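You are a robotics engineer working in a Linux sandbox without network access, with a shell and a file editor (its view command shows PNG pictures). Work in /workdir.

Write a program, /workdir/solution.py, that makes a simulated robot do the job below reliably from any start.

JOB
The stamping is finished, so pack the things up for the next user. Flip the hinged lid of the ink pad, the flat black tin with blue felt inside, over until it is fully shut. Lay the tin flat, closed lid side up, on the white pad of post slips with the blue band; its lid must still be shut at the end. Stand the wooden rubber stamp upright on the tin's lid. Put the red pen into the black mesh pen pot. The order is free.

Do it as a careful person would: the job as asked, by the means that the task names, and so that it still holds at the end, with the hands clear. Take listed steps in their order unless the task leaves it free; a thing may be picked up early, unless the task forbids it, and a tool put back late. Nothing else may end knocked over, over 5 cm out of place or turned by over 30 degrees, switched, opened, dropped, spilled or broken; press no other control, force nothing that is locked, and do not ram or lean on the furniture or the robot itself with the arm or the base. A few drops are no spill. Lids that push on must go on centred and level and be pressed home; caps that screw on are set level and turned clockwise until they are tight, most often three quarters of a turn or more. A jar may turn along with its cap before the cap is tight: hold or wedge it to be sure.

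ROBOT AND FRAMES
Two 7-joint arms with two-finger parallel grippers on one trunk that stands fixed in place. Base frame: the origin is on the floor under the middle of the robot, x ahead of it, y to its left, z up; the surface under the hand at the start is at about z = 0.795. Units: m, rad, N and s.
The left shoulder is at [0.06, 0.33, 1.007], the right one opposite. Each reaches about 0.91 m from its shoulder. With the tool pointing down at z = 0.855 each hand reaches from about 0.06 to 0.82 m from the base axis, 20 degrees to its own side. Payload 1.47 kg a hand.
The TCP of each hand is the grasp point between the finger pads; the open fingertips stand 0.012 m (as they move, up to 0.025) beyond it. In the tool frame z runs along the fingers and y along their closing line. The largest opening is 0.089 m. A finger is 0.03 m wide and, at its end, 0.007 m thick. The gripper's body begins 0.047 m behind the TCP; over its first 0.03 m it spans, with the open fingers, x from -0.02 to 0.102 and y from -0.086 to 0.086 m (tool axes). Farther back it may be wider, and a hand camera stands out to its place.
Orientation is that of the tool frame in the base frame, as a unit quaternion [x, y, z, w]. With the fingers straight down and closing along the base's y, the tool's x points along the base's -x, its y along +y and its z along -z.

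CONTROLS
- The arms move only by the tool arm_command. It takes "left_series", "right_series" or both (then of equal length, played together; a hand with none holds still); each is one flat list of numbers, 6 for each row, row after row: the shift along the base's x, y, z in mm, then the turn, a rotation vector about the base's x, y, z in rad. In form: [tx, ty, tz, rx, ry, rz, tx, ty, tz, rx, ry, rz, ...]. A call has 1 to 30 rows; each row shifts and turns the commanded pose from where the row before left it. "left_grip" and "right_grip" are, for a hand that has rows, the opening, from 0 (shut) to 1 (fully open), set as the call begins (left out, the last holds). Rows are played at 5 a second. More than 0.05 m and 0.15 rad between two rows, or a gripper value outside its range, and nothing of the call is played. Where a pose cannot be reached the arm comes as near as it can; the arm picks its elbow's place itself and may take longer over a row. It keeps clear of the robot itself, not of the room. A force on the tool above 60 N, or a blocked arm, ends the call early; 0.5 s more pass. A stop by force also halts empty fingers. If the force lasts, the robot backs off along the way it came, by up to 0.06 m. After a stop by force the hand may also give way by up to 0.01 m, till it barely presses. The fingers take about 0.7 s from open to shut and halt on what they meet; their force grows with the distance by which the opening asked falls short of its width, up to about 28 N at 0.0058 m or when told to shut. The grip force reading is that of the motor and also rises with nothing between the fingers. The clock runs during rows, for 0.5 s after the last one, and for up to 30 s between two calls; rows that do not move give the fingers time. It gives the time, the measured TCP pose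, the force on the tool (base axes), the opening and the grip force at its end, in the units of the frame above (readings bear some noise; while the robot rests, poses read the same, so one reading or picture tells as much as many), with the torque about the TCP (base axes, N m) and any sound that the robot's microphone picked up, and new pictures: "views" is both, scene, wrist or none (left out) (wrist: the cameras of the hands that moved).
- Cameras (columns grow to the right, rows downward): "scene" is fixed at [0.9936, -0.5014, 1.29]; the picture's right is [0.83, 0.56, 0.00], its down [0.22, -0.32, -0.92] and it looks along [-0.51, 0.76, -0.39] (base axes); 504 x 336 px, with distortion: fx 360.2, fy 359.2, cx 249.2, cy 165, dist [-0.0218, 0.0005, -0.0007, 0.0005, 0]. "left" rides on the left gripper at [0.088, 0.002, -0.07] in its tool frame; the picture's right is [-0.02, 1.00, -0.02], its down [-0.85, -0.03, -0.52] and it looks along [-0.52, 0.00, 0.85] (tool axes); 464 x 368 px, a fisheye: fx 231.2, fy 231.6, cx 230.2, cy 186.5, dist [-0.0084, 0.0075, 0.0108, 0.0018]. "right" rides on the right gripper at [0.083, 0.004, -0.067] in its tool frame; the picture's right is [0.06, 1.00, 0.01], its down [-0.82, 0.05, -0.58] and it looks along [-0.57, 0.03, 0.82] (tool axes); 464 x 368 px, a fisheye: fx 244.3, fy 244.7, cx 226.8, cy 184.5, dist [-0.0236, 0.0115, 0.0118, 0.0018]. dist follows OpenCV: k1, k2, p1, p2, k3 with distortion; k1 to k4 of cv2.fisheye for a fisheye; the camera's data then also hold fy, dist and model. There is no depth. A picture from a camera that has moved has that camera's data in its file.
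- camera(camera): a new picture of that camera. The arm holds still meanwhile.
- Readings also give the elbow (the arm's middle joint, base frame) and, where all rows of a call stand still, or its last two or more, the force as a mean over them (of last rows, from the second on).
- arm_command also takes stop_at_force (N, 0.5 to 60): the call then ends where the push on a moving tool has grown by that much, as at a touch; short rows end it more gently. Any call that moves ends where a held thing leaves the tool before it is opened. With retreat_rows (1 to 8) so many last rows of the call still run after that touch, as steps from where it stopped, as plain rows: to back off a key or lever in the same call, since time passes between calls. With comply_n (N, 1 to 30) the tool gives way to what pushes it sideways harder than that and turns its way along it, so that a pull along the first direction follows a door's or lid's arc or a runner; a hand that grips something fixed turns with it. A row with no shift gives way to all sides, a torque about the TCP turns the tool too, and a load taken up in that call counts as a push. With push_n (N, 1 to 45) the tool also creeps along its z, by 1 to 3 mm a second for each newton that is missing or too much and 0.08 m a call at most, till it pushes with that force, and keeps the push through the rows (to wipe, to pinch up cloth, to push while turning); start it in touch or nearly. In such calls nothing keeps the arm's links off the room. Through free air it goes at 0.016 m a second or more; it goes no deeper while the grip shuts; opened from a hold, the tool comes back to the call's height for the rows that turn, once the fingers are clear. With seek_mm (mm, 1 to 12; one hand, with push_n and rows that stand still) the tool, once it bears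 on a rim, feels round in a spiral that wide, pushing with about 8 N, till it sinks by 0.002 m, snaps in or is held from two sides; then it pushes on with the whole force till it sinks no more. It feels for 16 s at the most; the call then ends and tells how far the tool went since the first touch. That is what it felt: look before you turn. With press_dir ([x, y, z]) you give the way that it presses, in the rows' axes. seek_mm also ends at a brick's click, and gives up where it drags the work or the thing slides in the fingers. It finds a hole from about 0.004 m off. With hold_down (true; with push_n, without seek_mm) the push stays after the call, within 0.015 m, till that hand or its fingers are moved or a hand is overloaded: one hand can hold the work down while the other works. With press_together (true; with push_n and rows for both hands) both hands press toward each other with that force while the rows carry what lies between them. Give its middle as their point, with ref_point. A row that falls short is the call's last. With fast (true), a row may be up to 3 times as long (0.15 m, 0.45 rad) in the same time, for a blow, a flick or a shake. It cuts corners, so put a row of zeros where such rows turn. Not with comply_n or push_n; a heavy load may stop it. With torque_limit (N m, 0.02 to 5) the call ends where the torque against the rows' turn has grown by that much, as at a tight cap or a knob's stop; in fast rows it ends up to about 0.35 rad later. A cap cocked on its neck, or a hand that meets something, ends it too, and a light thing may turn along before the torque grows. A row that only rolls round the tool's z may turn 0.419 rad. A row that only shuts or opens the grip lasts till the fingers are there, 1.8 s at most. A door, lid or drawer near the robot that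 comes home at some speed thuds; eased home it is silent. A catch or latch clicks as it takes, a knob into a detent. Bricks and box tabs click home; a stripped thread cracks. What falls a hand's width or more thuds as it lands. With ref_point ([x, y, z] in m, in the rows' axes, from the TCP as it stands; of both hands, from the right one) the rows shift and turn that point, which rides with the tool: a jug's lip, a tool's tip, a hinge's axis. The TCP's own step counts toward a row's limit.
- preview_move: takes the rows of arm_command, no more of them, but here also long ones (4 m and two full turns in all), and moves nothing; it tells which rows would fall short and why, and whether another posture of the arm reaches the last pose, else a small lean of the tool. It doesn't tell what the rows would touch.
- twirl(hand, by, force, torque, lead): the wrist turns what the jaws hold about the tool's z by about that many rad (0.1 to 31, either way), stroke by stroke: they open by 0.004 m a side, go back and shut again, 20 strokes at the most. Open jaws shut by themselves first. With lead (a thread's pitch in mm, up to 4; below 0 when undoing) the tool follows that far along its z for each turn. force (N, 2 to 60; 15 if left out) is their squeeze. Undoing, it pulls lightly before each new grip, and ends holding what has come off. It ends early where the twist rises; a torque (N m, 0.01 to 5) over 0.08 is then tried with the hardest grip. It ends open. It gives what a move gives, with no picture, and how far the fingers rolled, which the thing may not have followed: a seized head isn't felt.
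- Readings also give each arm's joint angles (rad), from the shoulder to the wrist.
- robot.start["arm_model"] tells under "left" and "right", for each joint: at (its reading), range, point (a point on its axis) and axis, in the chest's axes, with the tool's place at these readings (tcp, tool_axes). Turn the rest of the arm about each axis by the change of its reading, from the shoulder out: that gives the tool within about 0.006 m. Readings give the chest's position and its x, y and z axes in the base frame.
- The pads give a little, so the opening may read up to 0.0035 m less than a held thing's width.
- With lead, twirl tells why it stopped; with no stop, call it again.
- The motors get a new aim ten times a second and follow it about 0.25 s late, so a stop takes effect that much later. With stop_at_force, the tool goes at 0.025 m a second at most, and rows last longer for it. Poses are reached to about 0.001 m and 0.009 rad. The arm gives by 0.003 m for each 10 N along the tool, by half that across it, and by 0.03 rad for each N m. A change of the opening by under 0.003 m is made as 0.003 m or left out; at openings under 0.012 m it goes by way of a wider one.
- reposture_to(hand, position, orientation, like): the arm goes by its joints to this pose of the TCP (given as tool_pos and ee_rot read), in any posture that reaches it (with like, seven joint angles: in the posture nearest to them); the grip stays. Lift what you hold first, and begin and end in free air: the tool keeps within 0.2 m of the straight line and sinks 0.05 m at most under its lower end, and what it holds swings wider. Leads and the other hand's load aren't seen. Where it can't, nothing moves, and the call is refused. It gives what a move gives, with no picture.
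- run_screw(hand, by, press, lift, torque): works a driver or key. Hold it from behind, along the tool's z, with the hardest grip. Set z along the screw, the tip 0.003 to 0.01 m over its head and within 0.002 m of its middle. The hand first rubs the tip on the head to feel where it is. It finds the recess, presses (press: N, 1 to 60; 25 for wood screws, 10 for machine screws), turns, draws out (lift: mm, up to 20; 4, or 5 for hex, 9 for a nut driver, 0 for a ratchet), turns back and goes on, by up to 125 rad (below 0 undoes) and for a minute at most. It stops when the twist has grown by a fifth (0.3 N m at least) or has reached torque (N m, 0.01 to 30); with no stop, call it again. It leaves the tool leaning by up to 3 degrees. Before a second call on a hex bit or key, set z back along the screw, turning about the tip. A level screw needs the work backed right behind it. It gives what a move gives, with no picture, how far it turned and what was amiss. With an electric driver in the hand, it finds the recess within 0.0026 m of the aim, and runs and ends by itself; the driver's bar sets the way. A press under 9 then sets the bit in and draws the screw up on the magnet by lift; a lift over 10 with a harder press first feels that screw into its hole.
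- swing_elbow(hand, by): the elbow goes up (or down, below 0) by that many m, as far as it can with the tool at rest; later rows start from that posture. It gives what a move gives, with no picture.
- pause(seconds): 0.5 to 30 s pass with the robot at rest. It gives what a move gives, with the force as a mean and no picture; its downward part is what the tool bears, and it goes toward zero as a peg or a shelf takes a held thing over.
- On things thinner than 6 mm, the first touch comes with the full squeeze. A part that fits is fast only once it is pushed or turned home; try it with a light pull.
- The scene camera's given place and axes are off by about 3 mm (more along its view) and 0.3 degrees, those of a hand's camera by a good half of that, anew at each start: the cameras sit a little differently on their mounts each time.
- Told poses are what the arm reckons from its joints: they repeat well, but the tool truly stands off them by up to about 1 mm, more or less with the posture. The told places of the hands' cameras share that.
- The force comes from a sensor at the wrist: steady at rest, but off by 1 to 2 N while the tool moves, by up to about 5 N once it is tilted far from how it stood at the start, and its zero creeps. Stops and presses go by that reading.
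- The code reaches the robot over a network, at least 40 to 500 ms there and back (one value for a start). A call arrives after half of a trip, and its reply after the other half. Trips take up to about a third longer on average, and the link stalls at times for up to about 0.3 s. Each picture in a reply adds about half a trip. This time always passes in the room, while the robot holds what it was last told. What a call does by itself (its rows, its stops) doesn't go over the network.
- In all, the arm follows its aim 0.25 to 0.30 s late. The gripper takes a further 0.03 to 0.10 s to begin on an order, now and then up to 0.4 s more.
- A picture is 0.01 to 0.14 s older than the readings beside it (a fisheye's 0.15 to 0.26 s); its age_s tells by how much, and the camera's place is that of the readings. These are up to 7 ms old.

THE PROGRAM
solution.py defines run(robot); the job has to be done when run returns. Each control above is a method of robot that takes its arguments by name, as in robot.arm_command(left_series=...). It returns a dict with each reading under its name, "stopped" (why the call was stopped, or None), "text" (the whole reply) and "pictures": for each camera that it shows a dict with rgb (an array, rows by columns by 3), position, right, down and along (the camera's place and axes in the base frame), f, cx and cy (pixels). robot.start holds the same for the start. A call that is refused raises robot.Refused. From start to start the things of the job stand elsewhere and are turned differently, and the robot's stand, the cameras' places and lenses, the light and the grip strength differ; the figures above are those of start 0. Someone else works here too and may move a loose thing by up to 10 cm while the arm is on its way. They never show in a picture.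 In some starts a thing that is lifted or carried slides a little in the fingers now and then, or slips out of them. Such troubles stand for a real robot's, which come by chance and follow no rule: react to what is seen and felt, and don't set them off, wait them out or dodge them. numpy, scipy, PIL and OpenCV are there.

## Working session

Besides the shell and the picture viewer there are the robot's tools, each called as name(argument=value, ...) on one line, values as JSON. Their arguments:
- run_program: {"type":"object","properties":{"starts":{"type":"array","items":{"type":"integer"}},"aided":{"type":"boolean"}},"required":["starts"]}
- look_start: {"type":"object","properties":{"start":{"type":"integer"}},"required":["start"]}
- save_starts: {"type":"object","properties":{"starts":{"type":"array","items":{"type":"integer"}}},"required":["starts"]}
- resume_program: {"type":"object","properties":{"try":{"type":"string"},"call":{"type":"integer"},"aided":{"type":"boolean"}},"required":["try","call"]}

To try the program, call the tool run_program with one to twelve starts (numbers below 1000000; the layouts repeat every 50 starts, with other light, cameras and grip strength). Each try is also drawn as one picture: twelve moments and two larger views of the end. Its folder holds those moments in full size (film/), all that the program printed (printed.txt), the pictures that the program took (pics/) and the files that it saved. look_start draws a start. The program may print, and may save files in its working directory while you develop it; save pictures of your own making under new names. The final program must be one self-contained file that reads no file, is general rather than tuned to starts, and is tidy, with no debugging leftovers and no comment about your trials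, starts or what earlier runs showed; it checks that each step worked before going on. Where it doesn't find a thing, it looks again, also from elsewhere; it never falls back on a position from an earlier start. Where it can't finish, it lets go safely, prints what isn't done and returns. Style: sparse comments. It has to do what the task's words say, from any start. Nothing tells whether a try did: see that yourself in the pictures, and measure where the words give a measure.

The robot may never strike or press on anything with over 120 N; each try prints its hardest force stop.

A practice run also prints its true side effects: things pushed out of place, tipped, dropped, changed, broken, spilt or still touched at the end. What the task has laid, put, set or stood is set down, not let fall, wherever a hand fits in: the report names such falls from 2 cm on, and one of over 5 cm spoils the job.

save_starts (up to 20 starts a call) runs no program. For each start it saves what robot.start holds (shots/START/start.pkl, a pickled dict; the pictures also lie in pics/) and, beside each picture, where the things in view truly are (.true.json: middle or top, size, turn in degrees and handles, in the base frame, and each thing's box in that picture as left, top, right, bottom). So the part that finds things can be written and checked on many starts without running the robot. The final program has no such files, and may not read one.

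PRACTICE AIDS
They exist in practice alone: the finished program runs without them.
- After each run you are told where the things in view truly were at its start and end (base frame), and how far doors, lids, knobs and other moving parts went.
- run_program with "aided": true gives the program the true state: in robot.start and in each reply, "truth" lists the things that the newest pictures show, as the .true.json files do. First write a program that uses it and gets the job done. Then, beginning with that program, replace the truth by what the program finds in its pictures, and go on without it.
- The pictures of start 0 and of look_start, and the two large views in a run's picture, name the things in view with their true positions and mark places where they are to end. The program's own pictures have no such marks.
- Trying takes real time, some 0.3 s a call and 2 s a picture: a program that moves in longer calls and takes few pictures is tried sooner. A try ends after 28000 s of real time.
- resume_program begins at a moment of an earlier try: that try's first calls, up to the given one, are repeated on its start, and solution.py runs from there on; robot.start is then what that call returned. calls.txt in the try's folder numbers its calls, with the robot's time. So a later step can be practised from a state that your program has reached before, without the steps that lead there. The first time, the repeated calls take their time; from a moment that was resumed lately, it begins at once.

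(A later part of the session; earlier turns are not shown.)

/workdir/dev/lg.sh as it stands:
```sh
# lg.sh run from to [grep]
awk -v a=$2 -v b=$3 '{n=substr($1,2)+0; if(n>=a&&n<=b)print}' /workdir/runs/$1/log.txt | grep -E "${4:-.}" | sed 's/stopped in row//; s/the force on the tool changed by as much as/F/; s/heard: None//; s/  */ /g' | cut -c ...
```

run_program(starts=[6,10,14,15,16,17,18,19,20,21], aided=true)

```text
start 6: the program ran to its end; ended at 304 s after 121 calls; force stops 0; side effects: none; picture: runs/009_start6/film.png
truly, at the start (base frame, m): ink pad lid middle [0.649, -0.123, 0.723], turned to 93.7 degrees (shut 0.0, open 179.0); ink pad middle [0.61, -0.14, 0.689], turned -65.0 degrees; pad of post slips middle [0.491, 0.225, 0.687], turned 106.0 degrees; rubber stamp middle [0.576, 0.029, 0.718], turned -158.0 degrees; pen middle [0.753, 0.254, 0.687], turned 134.0 degrees; pen pot middle [0.506, 0.375, 0.729], turned -101.0 degrees
truly, at the end (base frame, m): ink pad lid middle [0.493, 0.226, 0.704], turned to -0.0 degrees (shut 0.0, open 179.0); ink pad middle [0.493, 0.226, 0.697], turned 106.0 degrees; pad of post slips middle [0.491, 0.225, 0.687], turned 106.0 degrees; rubber stamp middle [0.492, 0.232, 0.741], turned 106.0 degrees; pen middle [0.523, 0.375, 0.749], turned 172.0 degrees; pen pot middle [0.506, 0.375, 0.729], turned -101.0 degrees
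truly, parts that move: ink pad lid turns from 0 (shut) to 179 (open) degrees: 93.7 at the start, -0 to 93.7 on the way, -0 at the end; stapler arm turns from 0 (shut) to 9 (open) degrees: -0 at the start, -0 to -0 on the way, -0 at the end; cable flap turns from 0 (shut) to 105 (open) degrees: 92.5 at the start, 92.5 to 92.5 on the way, 92.5 at the end
[71] Setback: the pen slipped out of the fingers.

start 10: the program ran to its end; ended at 262 s after 102 calls; force stops 0; side effects: none; picture: runs/009_start10/film.png
truly, at the start (base frame, m): ink pad lid middle [0.543, -0.248, 0.764], turned to 80.0 degrees (shut 0.0, open 179.0); ink pad middle [0.515, -0.27, 0.728], turned -52.0 degrees; pad of post slips middle [0.749, 0.123, 0.725], turned -145.0 degrees; rubber stamp middle [0.49, 0.104, 0.758], turned 83.0 degrees; pen middle [0.603, 0.181, 0.726], turned 94.0 degrees; pen pot middle [0.877, 0.377, 0.768], turned -16.0 degrees
truly, at the end (base frame, m): ink pad lid middle [0.75, 0.127, 0.743], turned to -0.0 degrees (shut 0.0, open 179.0); ink pad middle [0.75, 0.127, 0.736], turned 34.0 degrees; pad of post slips middle [0.749, 0.123, 0.725], turned -145.0 degrees; rubber stamp middle [0.749, 0.128, 0.782], turned -146.0 degrees; pen middle [0.882, 0.379, 0.78], turned -166.0 degrees; pen pot middle [0.877, 0.377, 0.768], turned -16.0 degrees; stapler arm middle [0.796, -0.43, 0.76], turned to -0.0 degrees (shut 0.0, open 9.0); stapler middle [0.796, -0.428, 0.736], turned -100.0 degrees
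truly, parts that move: ink pad lid turns from 0 (shut) to 179 (open) degrees: 80 at the start, -0 to 80 on the way, -0 at the end; stapler arm turns from 0 (shut) to 9 (open) degrees: -0 at the start, -0 to -0 on the way, -0 at the end; cable flap turns from 0 (shut) to 105 (open) degrees: 92.2 at the start, 92.2 to 92.2 on the way, 92.2 at the end

start 14: the program ran to its end; ended at 225 s after 99 calls; force stops 0; side effects: none; picture: runs/009_start14/film.png
truly, at the start (base frame, m): ink pad lid middle [0.483, -0.372, 0.757], turned to 89.9 degrees (shut 0.0, open 179.0); ink pad middle [0.521, -0.388, 0.721], turned 67.0 degrees; pad of post slips middle [0.601, -0.162, 0.719], turned 144.0 degrees; rubber stamp middle [0.444, -0.141, 0.751], turned -103.0 degrees; pen middle [0.605, 0.258, 0.719], turned 8.0 degrees; pen pot middle [0.638, 0.054, 0.761], turned 164.0 degrees; stapler arm middle [0.693, -0.554, 0.753], turned to -0.0 degrees (shut 0.0, open 9.0); pen middle [0.439, -0.699, 0.719], turned -16.0 degrees; stapler middle [0.692, -0.553, 0.729], turned -78.0 degrees
truly, at the end (base frame, m): ink pad lid middle [0.606, -0.159, 0.736], turned to -0.0 degrees (shut 0.0, open 179.0); ink pad middle [0.606, -0.159, 0.73], turned -36.0 degrees; pad of post slips middle [0.601, -0.162, 0.719], turned 144.0 degrees; rubber stamp middle [0.605, -0.159, 0.774], turned 144.0 degrees; pen middle [0.638, 0.059, 0.773], turned -106.0 degrees; pen pot middle [0.638, 0.054, 0.761], turned 164.0 degrees; stapler arm middle [0.693, -0.554, 0.753], turned to -0.0 degrees (shut 0.0, open 9.0)
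truly, parts that move: ink pad lid turns from 0 (shut) to 179 (open) degrees: 89.9 at the start, -0 to 89.9 on the way, -0 at the end; stapler arm turns from 0 (shut) to 9 (open) degrees: -0 at the start, -0 to -0 on the way, -0 at the end; cable flap turns from 0 (shut) to 105 (open) degrees: 83.9 at the start, 83.9 to 83.9 on the way, 83.9 at the end

start 15: the program ran to its end; ended at 246 s after 98 calls; force stops 0; side effects: none; picture: runs/009_start15/film.png
truly, at the start (base frame, m): ink pad lid middle [0.56, -0.741, 0.772], turned to 93.9 degrees (shut 0.0, open 179.0); ink pad middle [0.604, -0.745, 0.736], turned 85.0 degrees; pad of post slips middle [0.539, -0.627, 0.734], turned -131.0 degrees; rubber stamp middle [0.414, -0.61, 0.767], turned -15.0 degrees; pen middle [0.418, -0.293, 0.734], turned 34.0 degrees; pen pot middle [0.872, -0.224, 0.774], turned 128.0 degrees
truly, at the end (base frame, m): ink pad lid middle [0.54, -0.626, 0.752], turned to -0.0 degrees (shut 0.0, open 179.0); ink pad middle [0.54, -0.626, 0.745], turned 49.0 degrees; pad of post slips middle [0.539, -0.627, 0.734], turned -131.0 degrees; rubber stamp middle [0.54, -0.628, 0.791], turned 49.0 degrees; pen middle [0.889, -0.22, 0.793], turned -175.0 degrees; pen pot middle [0.873, -0.224, 0.774], turned 128.0 degrees
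truly, parts that move: ink pad lid turns from 0 (shut) to 179 (open) degrees: 93.9 at the start, -0 to 93.9 on the way, -0 at the end; cable flap turns from 0 (shut) to 105 (open) degrees: 93.3 at the start, 93.3 to 93.3 on the way, 93.3 at the end; stapler arm turns from 0 (shut) to 9 (open) degrees: -0 at the start, -0 to -0 on the way, -0 at the end

start 16: the program ran to its end; ended at 223 s after 104 calls; force stops 0; side effects: none; picture: runs/009_start16/film.png
truly, at the start (base frame, m): ink pad lid middle [0.702, -0.233, 0.838], turned to 80.0 degrees (shut 0.0, open 179.0); ink pad middle [0.701, -0.272, 0.799], turned -1.0 degrees; pad of post slips middle [0.543, -0.019, 0.796], turned 162.0 degrees; rubber stamp middle [0.493, 0.373, 0.832], turned 165.0 degrees; pen middle [0.699, 0.307, 0.796], turned -170.0 degrees; pen pot middle [0.764, 0.213, 0.841], turned -8.0 degrees
truly, at the end (base frame, m): ink pad lid middle [0.545, -0.016, 0.815], turned to -0.0 degrees (shut 0.0, open 179.0); ink pad middle [0.545, -0.016, 0.808], turned -18.0 degrees; pad of post slips middle [0.543, -0.019, 0.796], turned 162.0 degrees; rubber stamp middle [0.542, -0.014, 0.858], turned 162.0 degrees; pen middle [0.766, 0.22, 0.856], turned 44.0 degrees; pen pot middle [0.764, 0.213, 0.841], turned -8.0 degrees
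truly, parts that move: ink pad lid turns from 0 (shut) to 179 (open) degrees: 80 at the start, -0 to 80 on the way, -0 at the end; stapler arm turns from 0 (shut) to 9 (open) degrees: -0 at the start, -0 to -0 on the way, -0 at the end; cable flap turns from 0 (shut) to 105 (open) degrees: 73.2 at the start, 73.2 to 73.2 on the way, 73.2 at the end

start 17: the program ran to its end; ended at 266 s after 106 calls; force stops 0; side effects: none; picture: runs/009_start17/film.png
truly, at the start (base frame, m): ink pad lid middle [0.415, -0.249, 0.745], turned to 88.6 degrees (shut 0.0, open 179.0); ink pad middle [0.432, -0.213, 0.71], turned 156.0 degrees; pad of post slips middle [0.806, 0.121, 0.708], turned 95.0 degrees; rubber stamp middle [0.714, -0.061, 0.74], turned 9.0 degrees; pen middle [0.64, 0.272, 0.708], turned -94.0 degrees; pen pot middle [0.797, 0.351, 0.75], turned -36.0 degrees
truly, at the end (base frame, m): ink pad lid middle [0.804, 0.123, 0.725], turned to -0.0 degrees (shut 0.0, open 179.0); ink pad middle [0.804, 0.123, 0.718], turned -175.0 degrees; pad of post slips middle [0.806, 0.121, 0.708], turned 95.0 degrees; rubber stamp middle [0.8, 0.124, 0.762], turned 6.0 degrees; pen middle [0.801, 0.348, 0.763], turned -177.0 degrees; pen pot middle [0.796, 0.351, 0.75], turned -36.0 degrees; stapler arm middle [0.759, -0.516, 0.739], turned to -0.0 degrees (shut 0.0, open 9.0)
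truly, parts that move: ink pad lid turns from 0 (shut) to 179 (open) degrees: 88.6 at the start, -0 to 88.6 on the way, -0 at the end; stapler arm turns from 0 (shut) to 9 (open) degrees: -0 at the start, -0 to -0 on the way, -0 at the end; cable flap turns from 0 (shut) to 105 (open) degrees: 73.9 at the start, 73.9 to 73.9 on the way, 73.9 at the end

start 18: the program ran to its end; ended at 276 s after 114 calls; force stops 0; side effects: none; picture: runs/009_start18/film.png
truly, at the start (base frame, m): ink pad lid middle [0.656, -0.292, 0.742], turned to 87.0 degrees (shut 0.0, open 179.0); ink pad middle [0.685, -0.317, 0.707], turned 49.0 degrees; pad of post slips middle [0.529, -0.195, 0.705], turned 27.0 degrees; rubber stamp middle [0.682, -0.022, 0.737], turned -124.0 degrees; pen middle [0.513, 0.194, 0.706], turned 135.0 degrees; pen pot middle [0.537, 0.049, 0.747], turned 22.0 degrees
truly, at the end (base frame, m): ink pad lid middle [0.532, -0.196, 0.722], turned to -0.0 degrees (shut 0.0, open 179.0); ink pad middle [0.532, -0.196, 0.716], turned 27.0 degrees; pad of post slips middle [0.529, -0.195, 0.705], turned 27.0 degrees; rubber stamp middle [0.528, -0.195, 0.76], turned -152.0 degrees; pen middle [0.541, 0.045, 0.76], turned 150.0 degrees; pen pot middle [0.537, 0.049, 0.747], turned 22.0 degrees
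truly, parts that move: ink pad lid turns from 0 (shut) to 179 (open) degrees: 87 at the start, -0 to 87 on the way, -0 at the end; cable flap turns from 0 (shut) to 105 (open) degrees: 87.6 at the start, 87.6 to 87.6 on the way, 87.6 at the end; stapler arm turns from 0 (shut) to 9 (open) degrees: -0 at the start, -0 to -0 on the way, -0 at the end
[17] Setback: the lid is still up.

start 19: the program ran to its end; ended at 231 s after 96 calls; force stops 0; side effects: none; picture: runs/009_start19/film.png
truly, at the start (base frame, m): ink pad lid middle [0.622, -0.258, 0.836], turned to 92.2 degrees (shut 0.0, open 179.0); ink pad middle [0.579, -0.238, 0.798], turned -115.0 degrees; pad of post slips middle [0.604, 0.103, 0.795], turned -152.0 degrees; rubber stamp middle [0.434, -0.109, 0.831], turned 19.0 degrees; pen middle [0.412, 0.173, 0.795], turned -105.0 degrees; pen pot middle [0.773, -0.008, 0.838], turned -47.0 degrees
truly, at the end (base frame, m): ink pad lid middle [0.605, 0.108, 0.814], turned to -0.0 degrees (shut 0.0, open 179.0); ink pad middle [0.605, 0.108, 0.807], turned -152.0 degrees; pad of post slips middle [0.604, 0.103, 0.795], turned -152.0 degrees; rubber stamp middle [0.604, 0.109, 0.857], turned 27.0 degrees; pen middle [0.776, -0.004, 0.851], turned -138.0 degrees; pen pot middle [0.774, -0.008, 0.838], turned -47.0 degrees; stapler arm middle [0.696, -0.584, 0.833], turned to -0.0 degrees (shut 0.0, open 9.0)
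truly, parts that move: ink pad lid turns from 0 (shut) to 179 (open) degrees: 92.2 at the start, -0 to 92.2 on the way, -0 at the end; stapler arm turns from 0 (shut) to 9 (open) degrees: -0 at the start, -0 to -0 on the way, -0 at the end; cable flap turns from 0 (shut) to 105 (open) degrees: 88.9 at the start, 88.9 to 88.9 on the way, 88.9 at the end

start 20: the program ran to its end; ended at 410 s after 178 calls; force stops 0; side effects: none; picture: runs/009_start20/film.png
truly, at the start (base frame, m): ink pad lid middle [0.584, -0.271, 0.829], turned to 90.4 degrees (shut 0.0, open 179.0); ink pad middle [0.629, -0.263, 0.79], turned 100.0 degrees; pad of post slips middle [0.797, -0.029, 0.787], turned 87.0 degrees; rubber stamp middle [0.462, -0.047, 0.823], turned -71.0 degrees; pen middle [0.61, 0.5, 0.788], turned -51.0 degrees; pen pot middle [0.861, 0.414, 0.834], turned 137.0 degrees
truly, at the end (base frame, m): ink pad lid middle [0.799, -0.027, 0.807], turned to -0.0 degrees (shut 0.0, open 179.0); ink pad middle [0.799, -0.027, 0.799], turned 177.0 degrees; pad of post slips middle [0.799, -0.027, 0.787], turned 88.0 degrees; rubber stamp middle [0.801, -0.028, 0.849], turned -18.0 degrees; pen middle [0.857, 0.419, 0.848], turned -88.0 degrees; pen pot middle [0.863, 0.414, 0.834], turned 137.0 degrees; pen middle [0.515, -0.743, 0.788], turned -15.0 degrees; stapler arm middle [0.715, -0.487, 0.825], turned to -0.0 degrees (shut 0.0, open 9.0); stapler middle [0.716, -0.486, 0.799], turned -145.0 degrees; highlighter middle [0.484, -0.84, 0.792], turned -9.0 degrees
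truly, parts that move: ink pad lid turns from 0 (shut) to 179 (open) degrees: 90.4 at the start, -0 to 90.4 on the way, -0 at the end; stapler arm turns from 0 (shut) to 9 (open) degrees: -0 at the start, -0 to -0 on the way, -0 at the end; cable flap turns from 0 (shut) to 105 (open) degrees: 74.2 at the start, 74.2 to 74.2 on the way, 74.2 at the end
[41] Setback: the tin slipped out of the fingers.
[72] Setback: the tin slipped out of the fingers.
[104] Setback: the pen slipped out of the fingers.
[126] Setback: the pen slipped out of the fingers.

start 21: the program ran to its end; ended at 251 s after 101 calls; force stops 0; side effects: none; picture: runs/009_start21/film.png
truly, at the start (base frame, m): ink pad lid middle [0.379, -0.353, 0.818], turned to 80.0 degrees (shut 0.0, open 179.0); ink pad middle [0.391, -0.316, 0.779], turned 162.0 degrees; pad of post slips middle [0.695, 0.033, 0.776], turned -8.0 degrees; rubber stamp middle [0.48, 0.183, 0.812], turned -27.0 degrees; pen middle [0.398, 0.422, 0.777], turned 96.0 degrees; pen pot middle [0.677, 0.403, 0.826], turned -41.0 degrees; stapler arm middle [0.7, -0.344, 0.817], turned to -0.0 degrees (shut 0.0, open 9.0)
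truly, at the end (base frame, m): ink pad lid middle [0.695, 0.032, 0.795], turned to -0.0 degrees (shut 0.0, open 179.0); ink pad middle [0.695, 0.032, 0.788], turned 172.0 degrees; pad of post slips middle [0.695, 0.033, 0.776], turned -8.0 degrees; rubber stamp middle [0.692, 0.036, 0.837], turned -9.0 degrees; pen middle [0.683, 0.404, 0.841], turned -180.0 degrees; pen pot middle [0.677, 0.403, 0.826], turned -41.0 degrees; stapler arm middle [0.7, -0.344, 0.817], turned to -0.0 degrees (shut 0.0, open 9.0); stapler middle [0.699, -0.344, 0.789], turned -31.0 degrees
truly, parts that move: ink pad lid turns from 0 (shut) to 179 (open) degrees: 80 at the start, -0 to 80 on the way, -0 at the end; stapler arm turns from 0 (shut) to 9 (open) degrees: -0 at the start, -0 to -0 on the way, -0 at the end; cable flap turns from 0 (shut) to 105 (open) degrees: 79.8 at the start, 79.8 to 79.8 on the way, 79.8 at the end
```

```bash
cd /workdir; for d in runs/00[789]*; do grep -B2 "Setback.*slipped" $d/log.txt | grep -v "^--" | grep -v Setback | sed 's/stopped in row//; s/the held thing left the tool; the commanded//; s/  */ /g' | paste - - | sed "s|^|${d:5} |" | cut -c1-170; done; sh dev/lg.sh 009_start18 8 30 'tin|stop|Set'; sed -n '40,42p' runs/009_start20/calls.txt | cut -c1-400
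```

```text
007_start3 [211 436.9] grip right (None,) 0.0699	[213 439.9] stop: 5 (right hand): heard: None [[0.647, -0.041, 0.8008]]
007_start5 [43 97.3] grip right (None,) 0.0693	[45 101.4] stop: 9 (right hand): heard: thud [[0.4878, -0.2147, 0.8469]]
008_start8 [97 239.1] grip right (None,) 0.0323	[99 242.6] stop: 5 (right hand): heard: None [[0.4488, -0.2444, 0.8958]]
008_start9 [68 161.1] grip left (None,) 0.012	[70 165.2] stop: 9 (left hand): p heard: None [[0.7221, 0.2499, 0.8483]]
008_start9 [85 196.0] grip left (None,) 0.0124	[87 199.6] stop: 5 (left hand): p heard: None [[0.7265, 0.2366, 0.8089]]
009_start20 [39 98.9] grip right (None,) 0.0756	[41 102.6] stop: 9 (right hand): heard: None [[0.7073, -0.1516, 0.852]]
009_start20 [70 167.7] grip right (None,) 0.0756	[72 171.5] stop: 8 (right hand): heard: None [[0.7397, -0.1096, 0.8497]]
009_start20 [102 249.2] grip left (None,) 0.0096	[104 254.6] stop: 16 (left hand): heard: thud [[0.815, 0.4293, 1.0176]]
009_start20 [125 299.0] find pot sc 0.86 at [0.862 0.412 0.834] yaw 9 tilt 0 size [ 86.1 86.1 102.4] ERR [-0. -1. 0.] yaw 52 tilt 0 0.0s	[126 305.1] stop: 25 (left hand):
009_start6 [69 177.3] grip left (None,) 0.0088	[71 181.2] stop: 9 (left hand): p heard: None [[0.6369, 0.3221, 0.8159]]
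[8 32.3] stop: 4 (right hand): F [[0.7308, -0.1691, 0.7252]]
[11 37.6] find tin sc 0.87 at [ 0.683 -0.315 0.707] yaw 49 tilt 0 size [98.9 67.7 13.2] lid 86 ERR [-2. 2. 0.] yaw 0 tilt 0 0.0s
[17 51.8] find tin sc 0.90 at [ 0.644 -0.406 0.707] yaw 24 tilt 0 size [99.9 67.4 13. ] lid 87 ERR [-1. 3. 0.] yaw 0 tilt 0 1.0s
[17 51.8] Setback: the lid is still up.
[20 61.8] find tin sc 0.95 at [ 0.644 -0.405 0.707] yaw 24 tilt 0 size [100.3 67.5 13. ] lid 87 ERR [-1. 4. 0.] yaw -0 tilt 0 0.0s
[23 71.1] find tin sc 0.90 at [ 0.644 -0.407 0.707] yaw 24 tilt 0 size [100.3 67.5 13. ] lid 86 ERR [-1. 2. 0.] yaw -0 tilt 0 0.0s
[29 84.9] find tin sc 0.92 at [ 0.644 -0.408 0.707] yaw 24 tilt 0 size [100.3 67.5 13. ] lid 0 0.0s
40 100.3 s arm_command
41 102.6 s arm_command
42 103.8 s arm_command
```

run_program(starts=[22,23,24,25,26,27,28,29,30,31], aided=true)

```text
start 22: the program ran to its end; ended at 212 s after 96 calls; force stops 0; side effects: none; picture: runs/010_start22/film.png
truly, at the start (base frame, m): ink pad lid middle [0.356, -0.523, 0.856], turned to 80.0 degrees (shut 0.0, open 179.0); ink pad middle [0.331, -0.553, 0.815], turned -40.0 degrees; pad of post slips middle [0.778, -0.45, 0.812], turned 39.0 degrees; rubber stamp middle [0.409, -0.251, 0.849], turned 179.0 degrees; pen middle [0.608, -0.243, 0.813], turned 102.0 degrees; pen pot middle [0.886, -0.266, 0.86], turned 54.0 degrees
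truly, at the end (base frame, m): ink pad lid middle [0.779, -0.447, 0.832], turned to -0.0 degrees (shut 0.0, open 179.0); ink pad middle [0.779, -0.447, 0.825], turned 39.0 degrees; pad of post slips middle [0.778, -0.45, 0.813], turned 39.0 degrees; rubber stamp middle [0.779, -0.448, 0.875], turned -141.0 degrees; pen middle [0.891, -0.265, 0.874], turned 174.0 degrees; pen pot middle [0.886, -0.265, 0.86], turned 54.0 degrees
truly, parts that move: ink pad lid turns from 0 (shut) to 179 (open) degrees: 80 at the start, -0 to 80 on the way, -0 at the end; stapler arm turns from 0 (shut) to 9 (open) degrees: -0 at the start, -0 to -0 on the way, -0 at the end; cable flap turns from 0 (shut) to 105 (open) degrees: 72.2 at the start, 72.2 to 72.2 on the way, 72.2 at the end

start 23: the program ran to its end; ended at 257 s after 100 calls; force stops 0; side effects: none; picture: runs/010_start23/film.png
truly, at the start (base frame, m): ink pad lid middle [0.676, -0.406, 0.838], turned to 68.9 degrees (shut 0.0, open 179.0); ink pad middle [0.708, -0.409, 0.799], turned 86.0 degrees; pad of post slips middle [0.501, 0.039, 0.796], turned 70.0 degrees; rubber stamp middle [0.635, -0.038, 0.833], turned -8.0 degrees; pen middle [0.348, 0.318, 0.797], turned -161.0 degrees; pen pot middle [0.695, 0.504, 0.844], turned -49.0 degrees
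truly, at the end (base frame, m): ink pad lid middle [0.503, 0.042, 0.816], turned to -0.0 degrees (shut 0.0, open 179.0); ink pad middle [0.503, 0.042, 0.808], turned 71.0 degrees; pad of post slips middle [0.501, 0.039, 0.796], turned 70.0 degrees; rubber stamp middle [0.502, 0.039, 0.858], turned 71.0 degrees; pen middle [0.7, 0.498, 0.859], turned 176.0 degrees; pen pot middle [0.695, 0.504, 0.844], turned -49.0 degrees
truly, parts that move: ink pad lid turns from 0 (shut) to 179 (open) degrees: 68.9 at the start, -0 to 68.9 on the way, -0 at the end; stapler arm turns from 0 (shut) to 9 (open) degrees: -0 at the start, -0 to -0 on the way, -0 at the end; cable flap turns from 0 (shut) to 105 (open) degrees: 73 at the start, 73 to 73 on the way, 73 at the end

start 24: the program ran to its end; ended at 252 s after 96 calls; force stops 0; side effects: none; picture: runs/010_start24/film.png
truly, at the start (base frame, m): ink pad lid middle [0.699, -0.123, 0.768], turned to 72.3 degrees (shut 0.0, open 179.0); ink pad middle [0.702, -0.093, 0.731], turned 174.0 degrees; pad of post slips middle [0.413, 0.027, 0.729], turned 179.0 degrees; rubber stamp middle [0.477, 0.161, 0.762], turned -122.0 degrees; pen middle [0.357, 0.284, 0.729], turned -110.0 degrees; pen pot middle [0.669, 0.065, 0.772], turned 148.0 degrees
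truly, at the end (base frame, m): ink pad lid middle [0.414, 0.031, 0.747], turned to -0.0 degrees (shut 0.0, open 179.0); ink pad middle [0.414, 0.031, 0.74], turned 178.0 degrees; pad of post slips middle [0.413, 0.027, 0.729], turned 179.0 degrees; rubber stamp middle [0.413, 0.032, 0.786], turned 178.0 degrees; pen middle [0.675, 0.061, 0.785], turned 135.0 degrees; pen pot middle [0.67, 0.065, 0.772], turned 148.0 degrees; stapler arm middle [0.787, -0.483, 0.767], turned to -0.0 degrees (shut 0.0, open 9.0)
truly, parts that move: ink pad lid turns from 0 (shut) to 179 (open) degrees: 72.3 at the start, -0 to 72.3 on the way, -0 at the end; stapler arm turns from 0 (shut) to 9 (open) degrees: -0 at the start, -0 to -0 on the way, -0 at the end; cable flap turns from 0 (shut) to 105 (open) degrees: 74.8 at the start, 74.8 to 74.8 on the way, 74.8 at the end

start 25: the program ran to its end; ended at 277 s after 106 calls; force stops 0; side effects: none; picture: runs/010_start25/film.png
truly, at the start (base frame, m): ink pad lid middle [0.481, -0.301, 0.819], turned to 92.8 degrees (shut 0.0, open 179.0); ink pad middle [0.508, -0.34, 0.781], turned 35.0 degrees; pad of post slips middle [0.732, -0.099, 0.778], turned 122.0 degrees; rubber stamp middle [0.503, -0.224, 0.814], turned -99.0 degrees; pen middle [0.77, 0.19, 0.779], turned 157.0 degrees; pen pot middle [0.635, 0.409, 0.826], turned -108.0 degrees
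truly, at the end (base frame, m): ink pad lid middle [0.736, -0.101, 0.797], turned to -0.0 degrees (shut 0.0, open 179.0); ink pad middle [0.736, -0.101, 0.79], turned -58.0 degrees; pad of post slips middle [0.732, -0.099, 0.778], turned 122.0 degrees; rubber stamp middle [0.738, -0.101, 0.84], turned 121.0 degrees; pen middle [0.634, 0.43, 0.849], turned 97.0 degrees; pen pot middle [0.635, 0.409, 0.826], turned -108.0 degrees
truly, parts that move: ink pad lid turns from 0 (shut) to 179 (open) degrees: 92.8 at the start, -0 to 92.8 on the way, -0 at the end; stapler arm turns from 0 (shut) to 9 (open) degrees: -0 at the start, -0 to -0 on the way, -0 at the end; cable flap turns from 0 (shut) to 105 (open) degrees: 86.8 at the start, 86.8 to 86.8 on the way, 86.8 at the end
[80] Setback: the pen can't be made out where it was.

start 26: the program ran to its end; ended at 226 s after 96 calls; force stops 0; side effects: none; picture: runs/010_start26/film.png
truly, at the start (base frame, m): ink pad lid middle [0.436, -0.614, 0.844], turned to 80.0 degrees (shut 0.0, open 179.0); ink pad middle [0.415, -0.648, 0.804], turned -31.0 degrees; pad of post slips middle [0.632, -0.434, 0.801], turned 145.0 degrees; rubber stamp middle [0.362, -0.277, 0.838], turned 166.0 degrees; pen middle [0.677, 0.027, 0.802], turned 145.0 degrees; pen pot middle [0.861, -0.493, 0.852], turned 72.0 degrees
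truly, at the end (base frame, m): ink pad lid middle [0.632, -0.433, 0.821], turned to -0.0 degrees (shut 0.0, open 179.0); ink pad middle [0.632, -0.433, 0.814], turned -35.0 degrees; pad of post slips middle [0.632, -0.434, 0.801], turned 145.0 degrees; rubber stamp middle [0.631, -0.427, 0.864], turned 145.0 degrees; pen middle [0.864, -0.503, 0.868], turned -31.0 degrees; pen pot middle [0.861, -0.493, 0.852], turned 72.0 degrees
truly, parts that move: ink pad lid turns from 0 (shut) to 179 (open) degrees: 80 at the start, -0 to 80 on the way, -0 at the end; cable flap turns from 0 (shut) to 105 (open) degrees: 70.6 at the start, 70.6 to 70.6 on the way, 70.6 at the end; stapler arm turns from 0 (shut) to 9 (open) degrees: -0 at the start, -0 to -0 on the way, -0 at the end

start 27: the program ran to its end; ended at 296 s after 116 calls; force stops 0; side effects: none; picture: runs/010_start27/film.png
truly, at the start (base frame, m): ink pad lid middle [0.537, -0.431, 0.829], turned to 91.9 degrees (shut 0.0, open 179.0); ink pad middle [0.584, -0.428, 0.79], turned 94.0 degrees; pad of post slips middle [0.783, 0.063, 0.787], turned -8.0 degrees; rubber stamp middle [0.487, -0.094, 0.823], turned 36.0 degrees; pen middle [0.419, 0.359, 0.787], turned -161.0 degrees; pen pot middle [0.71, 0.478, 0.832], turned -71.0 degrees
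truly, at the end (base frame, m): ink pad lid middle [0.783, 0.061, 0.806], turned to -0.0 degrees (shut 0.0, open 179.0); ink pad middle [0.783, 0.061, 0.799], turned -173.0 degrees; pad of post slips middle [0.783, 0.063, 0.787], turned -8.0 degrees; rubber stamp middle [0.785, 0.063, 0.849], turned 111.0 degrees; pen middle [0.711, 0.486, 0.846], turned -144.0 degrees; pen pot middle [0.71, 0.478, 0.832], turned -71.0 degrees
truly, parts that move: ink pad lid turns from 0 (shut) to 179 (open) degrees: 91.9 at the start, -0 to 91.9 on the way, -0 at the end; stapler arm turns from 0 (shut) to 9 (open) degrees: -0 at the start, -0 to -0 on the way, -0 at the end; cable flap turns from 0 (shut) to 105 (open) degrees: 71.5 at the start, 71.5 to 71.5 on the way, 71.5 at the end
[87] Setback: the stamp slipped out of the fingers.

start 28: the program ran to its end; ended at 258 s after 103 calls; force stops 0; side effects: none; picture: runs/010_start28/film.png
truly, at the start (base frame, m): ink pad lid middle [0.662, -0.236, 0.778], turned to 88.8 degrees (shut 0.0, open 179.0); ink pad middle [0.671, -0.277, 0.742], turned 12.0 degrees; pad of post slips middle [0.498, 0.12, 0.739], turned 51.0 degrees; rubber stamp middle [0.299, 0.288, 0.773], turned -97.0 degrees; pen middle [0.669, 0.321, 0.74], turned -173.0 degrees; pen pot middle [0.743, 0.395, 0.786], turned 112.0 degrees
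truly, at the end (base frame, m): ink pad lid middle [0.501, 0.125, 0.757], turned to -0.0 degrees (shut 0.0, open 179.0); ink pad middle [0.501, 0.125, 0.75], turned 51.0 degrees; pad of post slips middle [0.498, 0.12, 0.739], turned 51.0 degrees; rubber stamp middle [0.5, 0.123, 0.796], turned -130.0 degrees; pen middle [0.745, 0.402, 0.8], turned 80.0 degrees; pen pot middle [0.744, 0.396, 0.786], turned 112.0 degrees; pen middle [0.489, -0.636, 0.74], turned -6.0 degrees; highlighter middle [0.476, -0.729, 0.743], turned 0.0 degrees; sticky notes middle [0.639, -0.694, 0.74], turned -74.0 degrees
truly, parts that move: ink pad lid turns from 0 (shut) to 179 (open) degrees: 88.8 at the start, -0 to 88.8 on the way, -0 at the end; stapler arm turns from 0 (shut) to 9 (open) degrees: -0 at the start, -0 to -0 on the way, -0 at the end; cable flap turns from 0 (shut) to 105 (open) degrees: 69.8 at the start, 69.8 to 69.8 on the way, 69.8 at the end
[78] Making room: no hand can take the pen to its place.
[78] Setback: no hand can set its fingertips on the pen.

start 29: the program ran to its end; ended at 226 s after 101 calls; force stops 0; side effects: none; picture: runs/010_start29/film.png
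truly, at the start (base frame, m): ink pad lid middle [0.592, -0.349, 0.731], turned to 87.2 degrees (shut 0.0, open 179.0); ink pad middle [0.588, -0.388, 0.696], turned -5.0 degrees; pad of post slips middle [0.683, 0.072, 0.693], turned 28.0 degrees; rubber stamp middle [0.523, -0.045, 0.725], turned 28.0 degrees; pen middle [0.664, 0.241, 0.694], turned 101.0 degrees; pen pot middle [0.48, 0.137, 0.737], turned -160.0 degrees
truly, at the end (base frame, m): ink pad lid middle [0.686, 0.074, 0.71], turned to -0.0 degrees (shut 0.0, open 179.0); ink pad middle [0.686, 0.074, 0.704], turned 28.0 degrees; pad of post slips middle [0.683, 0.072, 0.693], turned 28.0 degrees; rubber stamp middle [0.681, 0.067, 0.748], turned 28.0 degrees; pen middle [0.484, 0.134, 0.75], turned 160.0 degrees; pen pot middle [0.48, 0.137, 0.737], turned -160.0 degrees; stapler arm middle [0.822, -0.42, 0.728], turned to -0.0 degrees (shut 0.0, open 9.0)
truly, parts that move: ink pad lid turns from 0 (shut) to 179 (open) degrees: 87.2 at the start, -0 to 87.2 on the way, -0 at the end; stapler arm turns from 0 (shut) to 9 (open) degrees: -0 at the start, -0 to -0 on the way, -0 at the end; cable flap turns from 0 (shut) to 105 (open) degrees: 81.2 at the start, 81.2 to 81.2 on the way, 81.2 at the end

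start 30: the program ran to its end; ended at 313 s after 125 calls; force stops 0; side effects: none; picture: runs/010_start30/film.png
truly, at the start (base frame, m): ink pad lid middle [0.494, -0.191, 0.757], turned to 72.6 degrees (shut 0.0, open 179.0); ink pad middle [0.518, -0.172, 0.721], turned 128.0 degrees; pad of post slips middle [0.542, -0.018, 0.719], turned -99.0 degrees; rubber stamp middle [0.47, 0.118, 0.752], turned -159.0 degrees; pen middle [0.485, 0.194, 0.719], turned -28.0 degrees; pen pot middle [0.686, 0.048, 0.761], turned -89.0 degrees
truly, at the end (base frame, m): ink pad lid middle [0.542, -0.015, 0.737], turned to -0.0 degrees (shut 0.0, open 179.0); ink pad middle [0.542, -0.015, 0.73], turned 82.0 degrees; pad of post slips middle [0.542, -0.018, 0.719], turned -99.0 degrees; rubber stamp middle [0.542, -0.014, 0.775], turned -98.0 degrees; pen middle [0.688, 0.053, 0.773], turned -134.0 degrees; pen pot middle [0.686, 0.048, 0.761], turned -89.0 degrees; stapler arm middle [0.662, -0.532, 0.754], turned to -0.0 degrees (shut 0.0, open 9.0); stapler middle [0.662, -0.53, 0.73], turned -94.0 degrees
truly, parts that move: ink pad lid turns from 0 (shut) to 179 (open) degrees: 72.6 at the start, -0 to 72.6 on the way, -0 at the end; stapler arm turns from 0 (shut) to 9 (open) degrees: -0 at the start, -0 to -0 on the way, -0 at the end; cable flap turns from 0 (shut) to 105 (open) degrees: 78 at the start, 78 to 78 on the way, 78 at the end
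[69] Setback: the pen slipped out of the fingers.

start 31: the program ran to its end; ended at 386 s after 148 calls; force stops 0; side effects: none; picture: runs/010_start31/film.png
truly, at the start (base frame, m): ink pad lid middle [0.442, -0.454, 0.769], turned to 73.6 degrees (shut 0.0, open 179.0); ink pad middle [0.416, -0.436, 0.732], turned -125.0 degrees; pad of post slips middle [0.559, -0.023, 0.73], turned -119.0 degrees; rubber stamp middle [0.412, -0.033, 0.763], turned 17.0 degrees; pen middle [0.433, 0.213, 0.73], turned -13.0 degrees; pen pot middle [0.669, 0.334, 0.774], turned -92.0 degrees
truly, at the end (base frame, m): ink pad lid middle [0.559, -0.016, 0.748], turned to -0.0 degrees (shut 0.0, open 179.0); ink pad middle [0.559, -0.016, 0.741], turned -119.0 degrees; pad of post slips middle [0.559, -0.023, 0.73], turned -119.0 degrees; rubber stamp middle [0.559, -0.016, 0.787], turned 60.0 degrees; pen middle [0.673, 0.333, 0.788], turned 170.0 degrees; pen pot middle [0.668, 0.334, 0.774], turned -92.0 degrees; stapler arm middle [0.737, -0.529, 0.764], turned to -0.0 degrees (shut 0.0, open 9.0)
truly, parts that move: ink pad lid turns from 0 (shut) to 179 (open) degrees: 73.6 at the start, -0 to 73.6 on the way, -0 at the end; stapler arm turns from 0 (shut) to 9 (open) degrees: -0 at the start, -0 to -0 on the way, -0 at the end
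[43] Setback: the tin slipped out of the fingers.
[98] Setback: the pen slipped out of the fingers.
```

```bash
cd /workdir; sh dev/lg.sh 010_start28 66 82 'pen|STEP'; echo; sh dev/lg.sh 010_start25 66 86 'pen|STEP'; python3 dev/pic.py 010_start28:78:left:pot 010_start28:78:scene:pot 010_start25:77:left:pot 010_start25:77:scene:pot
```

```text
[68 162.9] load False pen sc 0.90 at [0.748 0.408 0.927] yaw 75 tilt 79 size [138.9 10.2 10.4] ERR [-2. -3. -5.] yaw -4 tilt 79 0.0097
[78 192.9] find pen sc 0.70 at [0.777 0.436 0.74 ] yaw 63 tilt 0 size [138.9 10.2 10.4] ERR [ 32. 34. -60.] yaw -17 tilt 55 1.6s
[78 192.9] STEP pen missing []
[78 192.9] Making room: no hand can take the pen to its place.
[78 192.9] Setback: no hand can set its fingertips on the pen.
[82 203.9] find pen sc 0.00 at [0.777 0.436 0.74 ] yaw 63 tilt 0 size [138.9 10.2 10.4] ERR [ 32. 34. -60.] yaw -17 tilt 55 0.3s
[82 203.9] in pot pen sc 1.00 at [0.743 0.405 0.797] yaw 71 tilt 54 size [138.9 10.2 10.4] ERR [-2. 3. -3.] yaw -9 tilt 55
[82 203.9] STEP stamp missing []

[68 166.1] load False pen sc 0.89 at [0.632 0.422 0.971] yaw 105 tilt 79 size [141.5 10.5 10.6] ERR [ 1. -2. -3.] yaw 2 tilt 79 0.0099
[77 195.5] find pen sc 0.70 at [0.65 0.486 0.779] yaw 82 tilt 0 size [141.5 10.5 10.6] ERR [ 16. 56. -70.] yaw -15 tilt 68 1.5s
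[77 195.5] STEP pen missing []
[77 195.5] plan pen left final=True cost 2.14 (grasp 0.92) pitch -0.30->1.07 roll 1.11->0.13 to [0.64 0.41 0.847] 0.5s
[80 207.7] find pen sc 0.00 at [0.65 0.486 0.779] yaw 82 tilt 0 size [141.5 10.5 10.6] ERR [ 16. 56. -70.] yaw -15 tilt 68 0.2s
[80 207.7] Setback: the pen can't be made out where it was.
[83 218.5] find pen sc 0.43 at [0.65 0.486 0.779] yaw 82 tilt 0 size [141.5 10.5 10.6] ERR [ 16. 56. -70.] yaw -15 tilt 68 0.3s
[83 218.5] in pot pen sc 1.00 at [0.636 0.426 0.841] yaw 100 tilt 61 size [141.5 10.5 10.6] ERR [ 2. -4. -8.] yaw 3 tilt 68
[83 218.5] STEP stamp missing []
```

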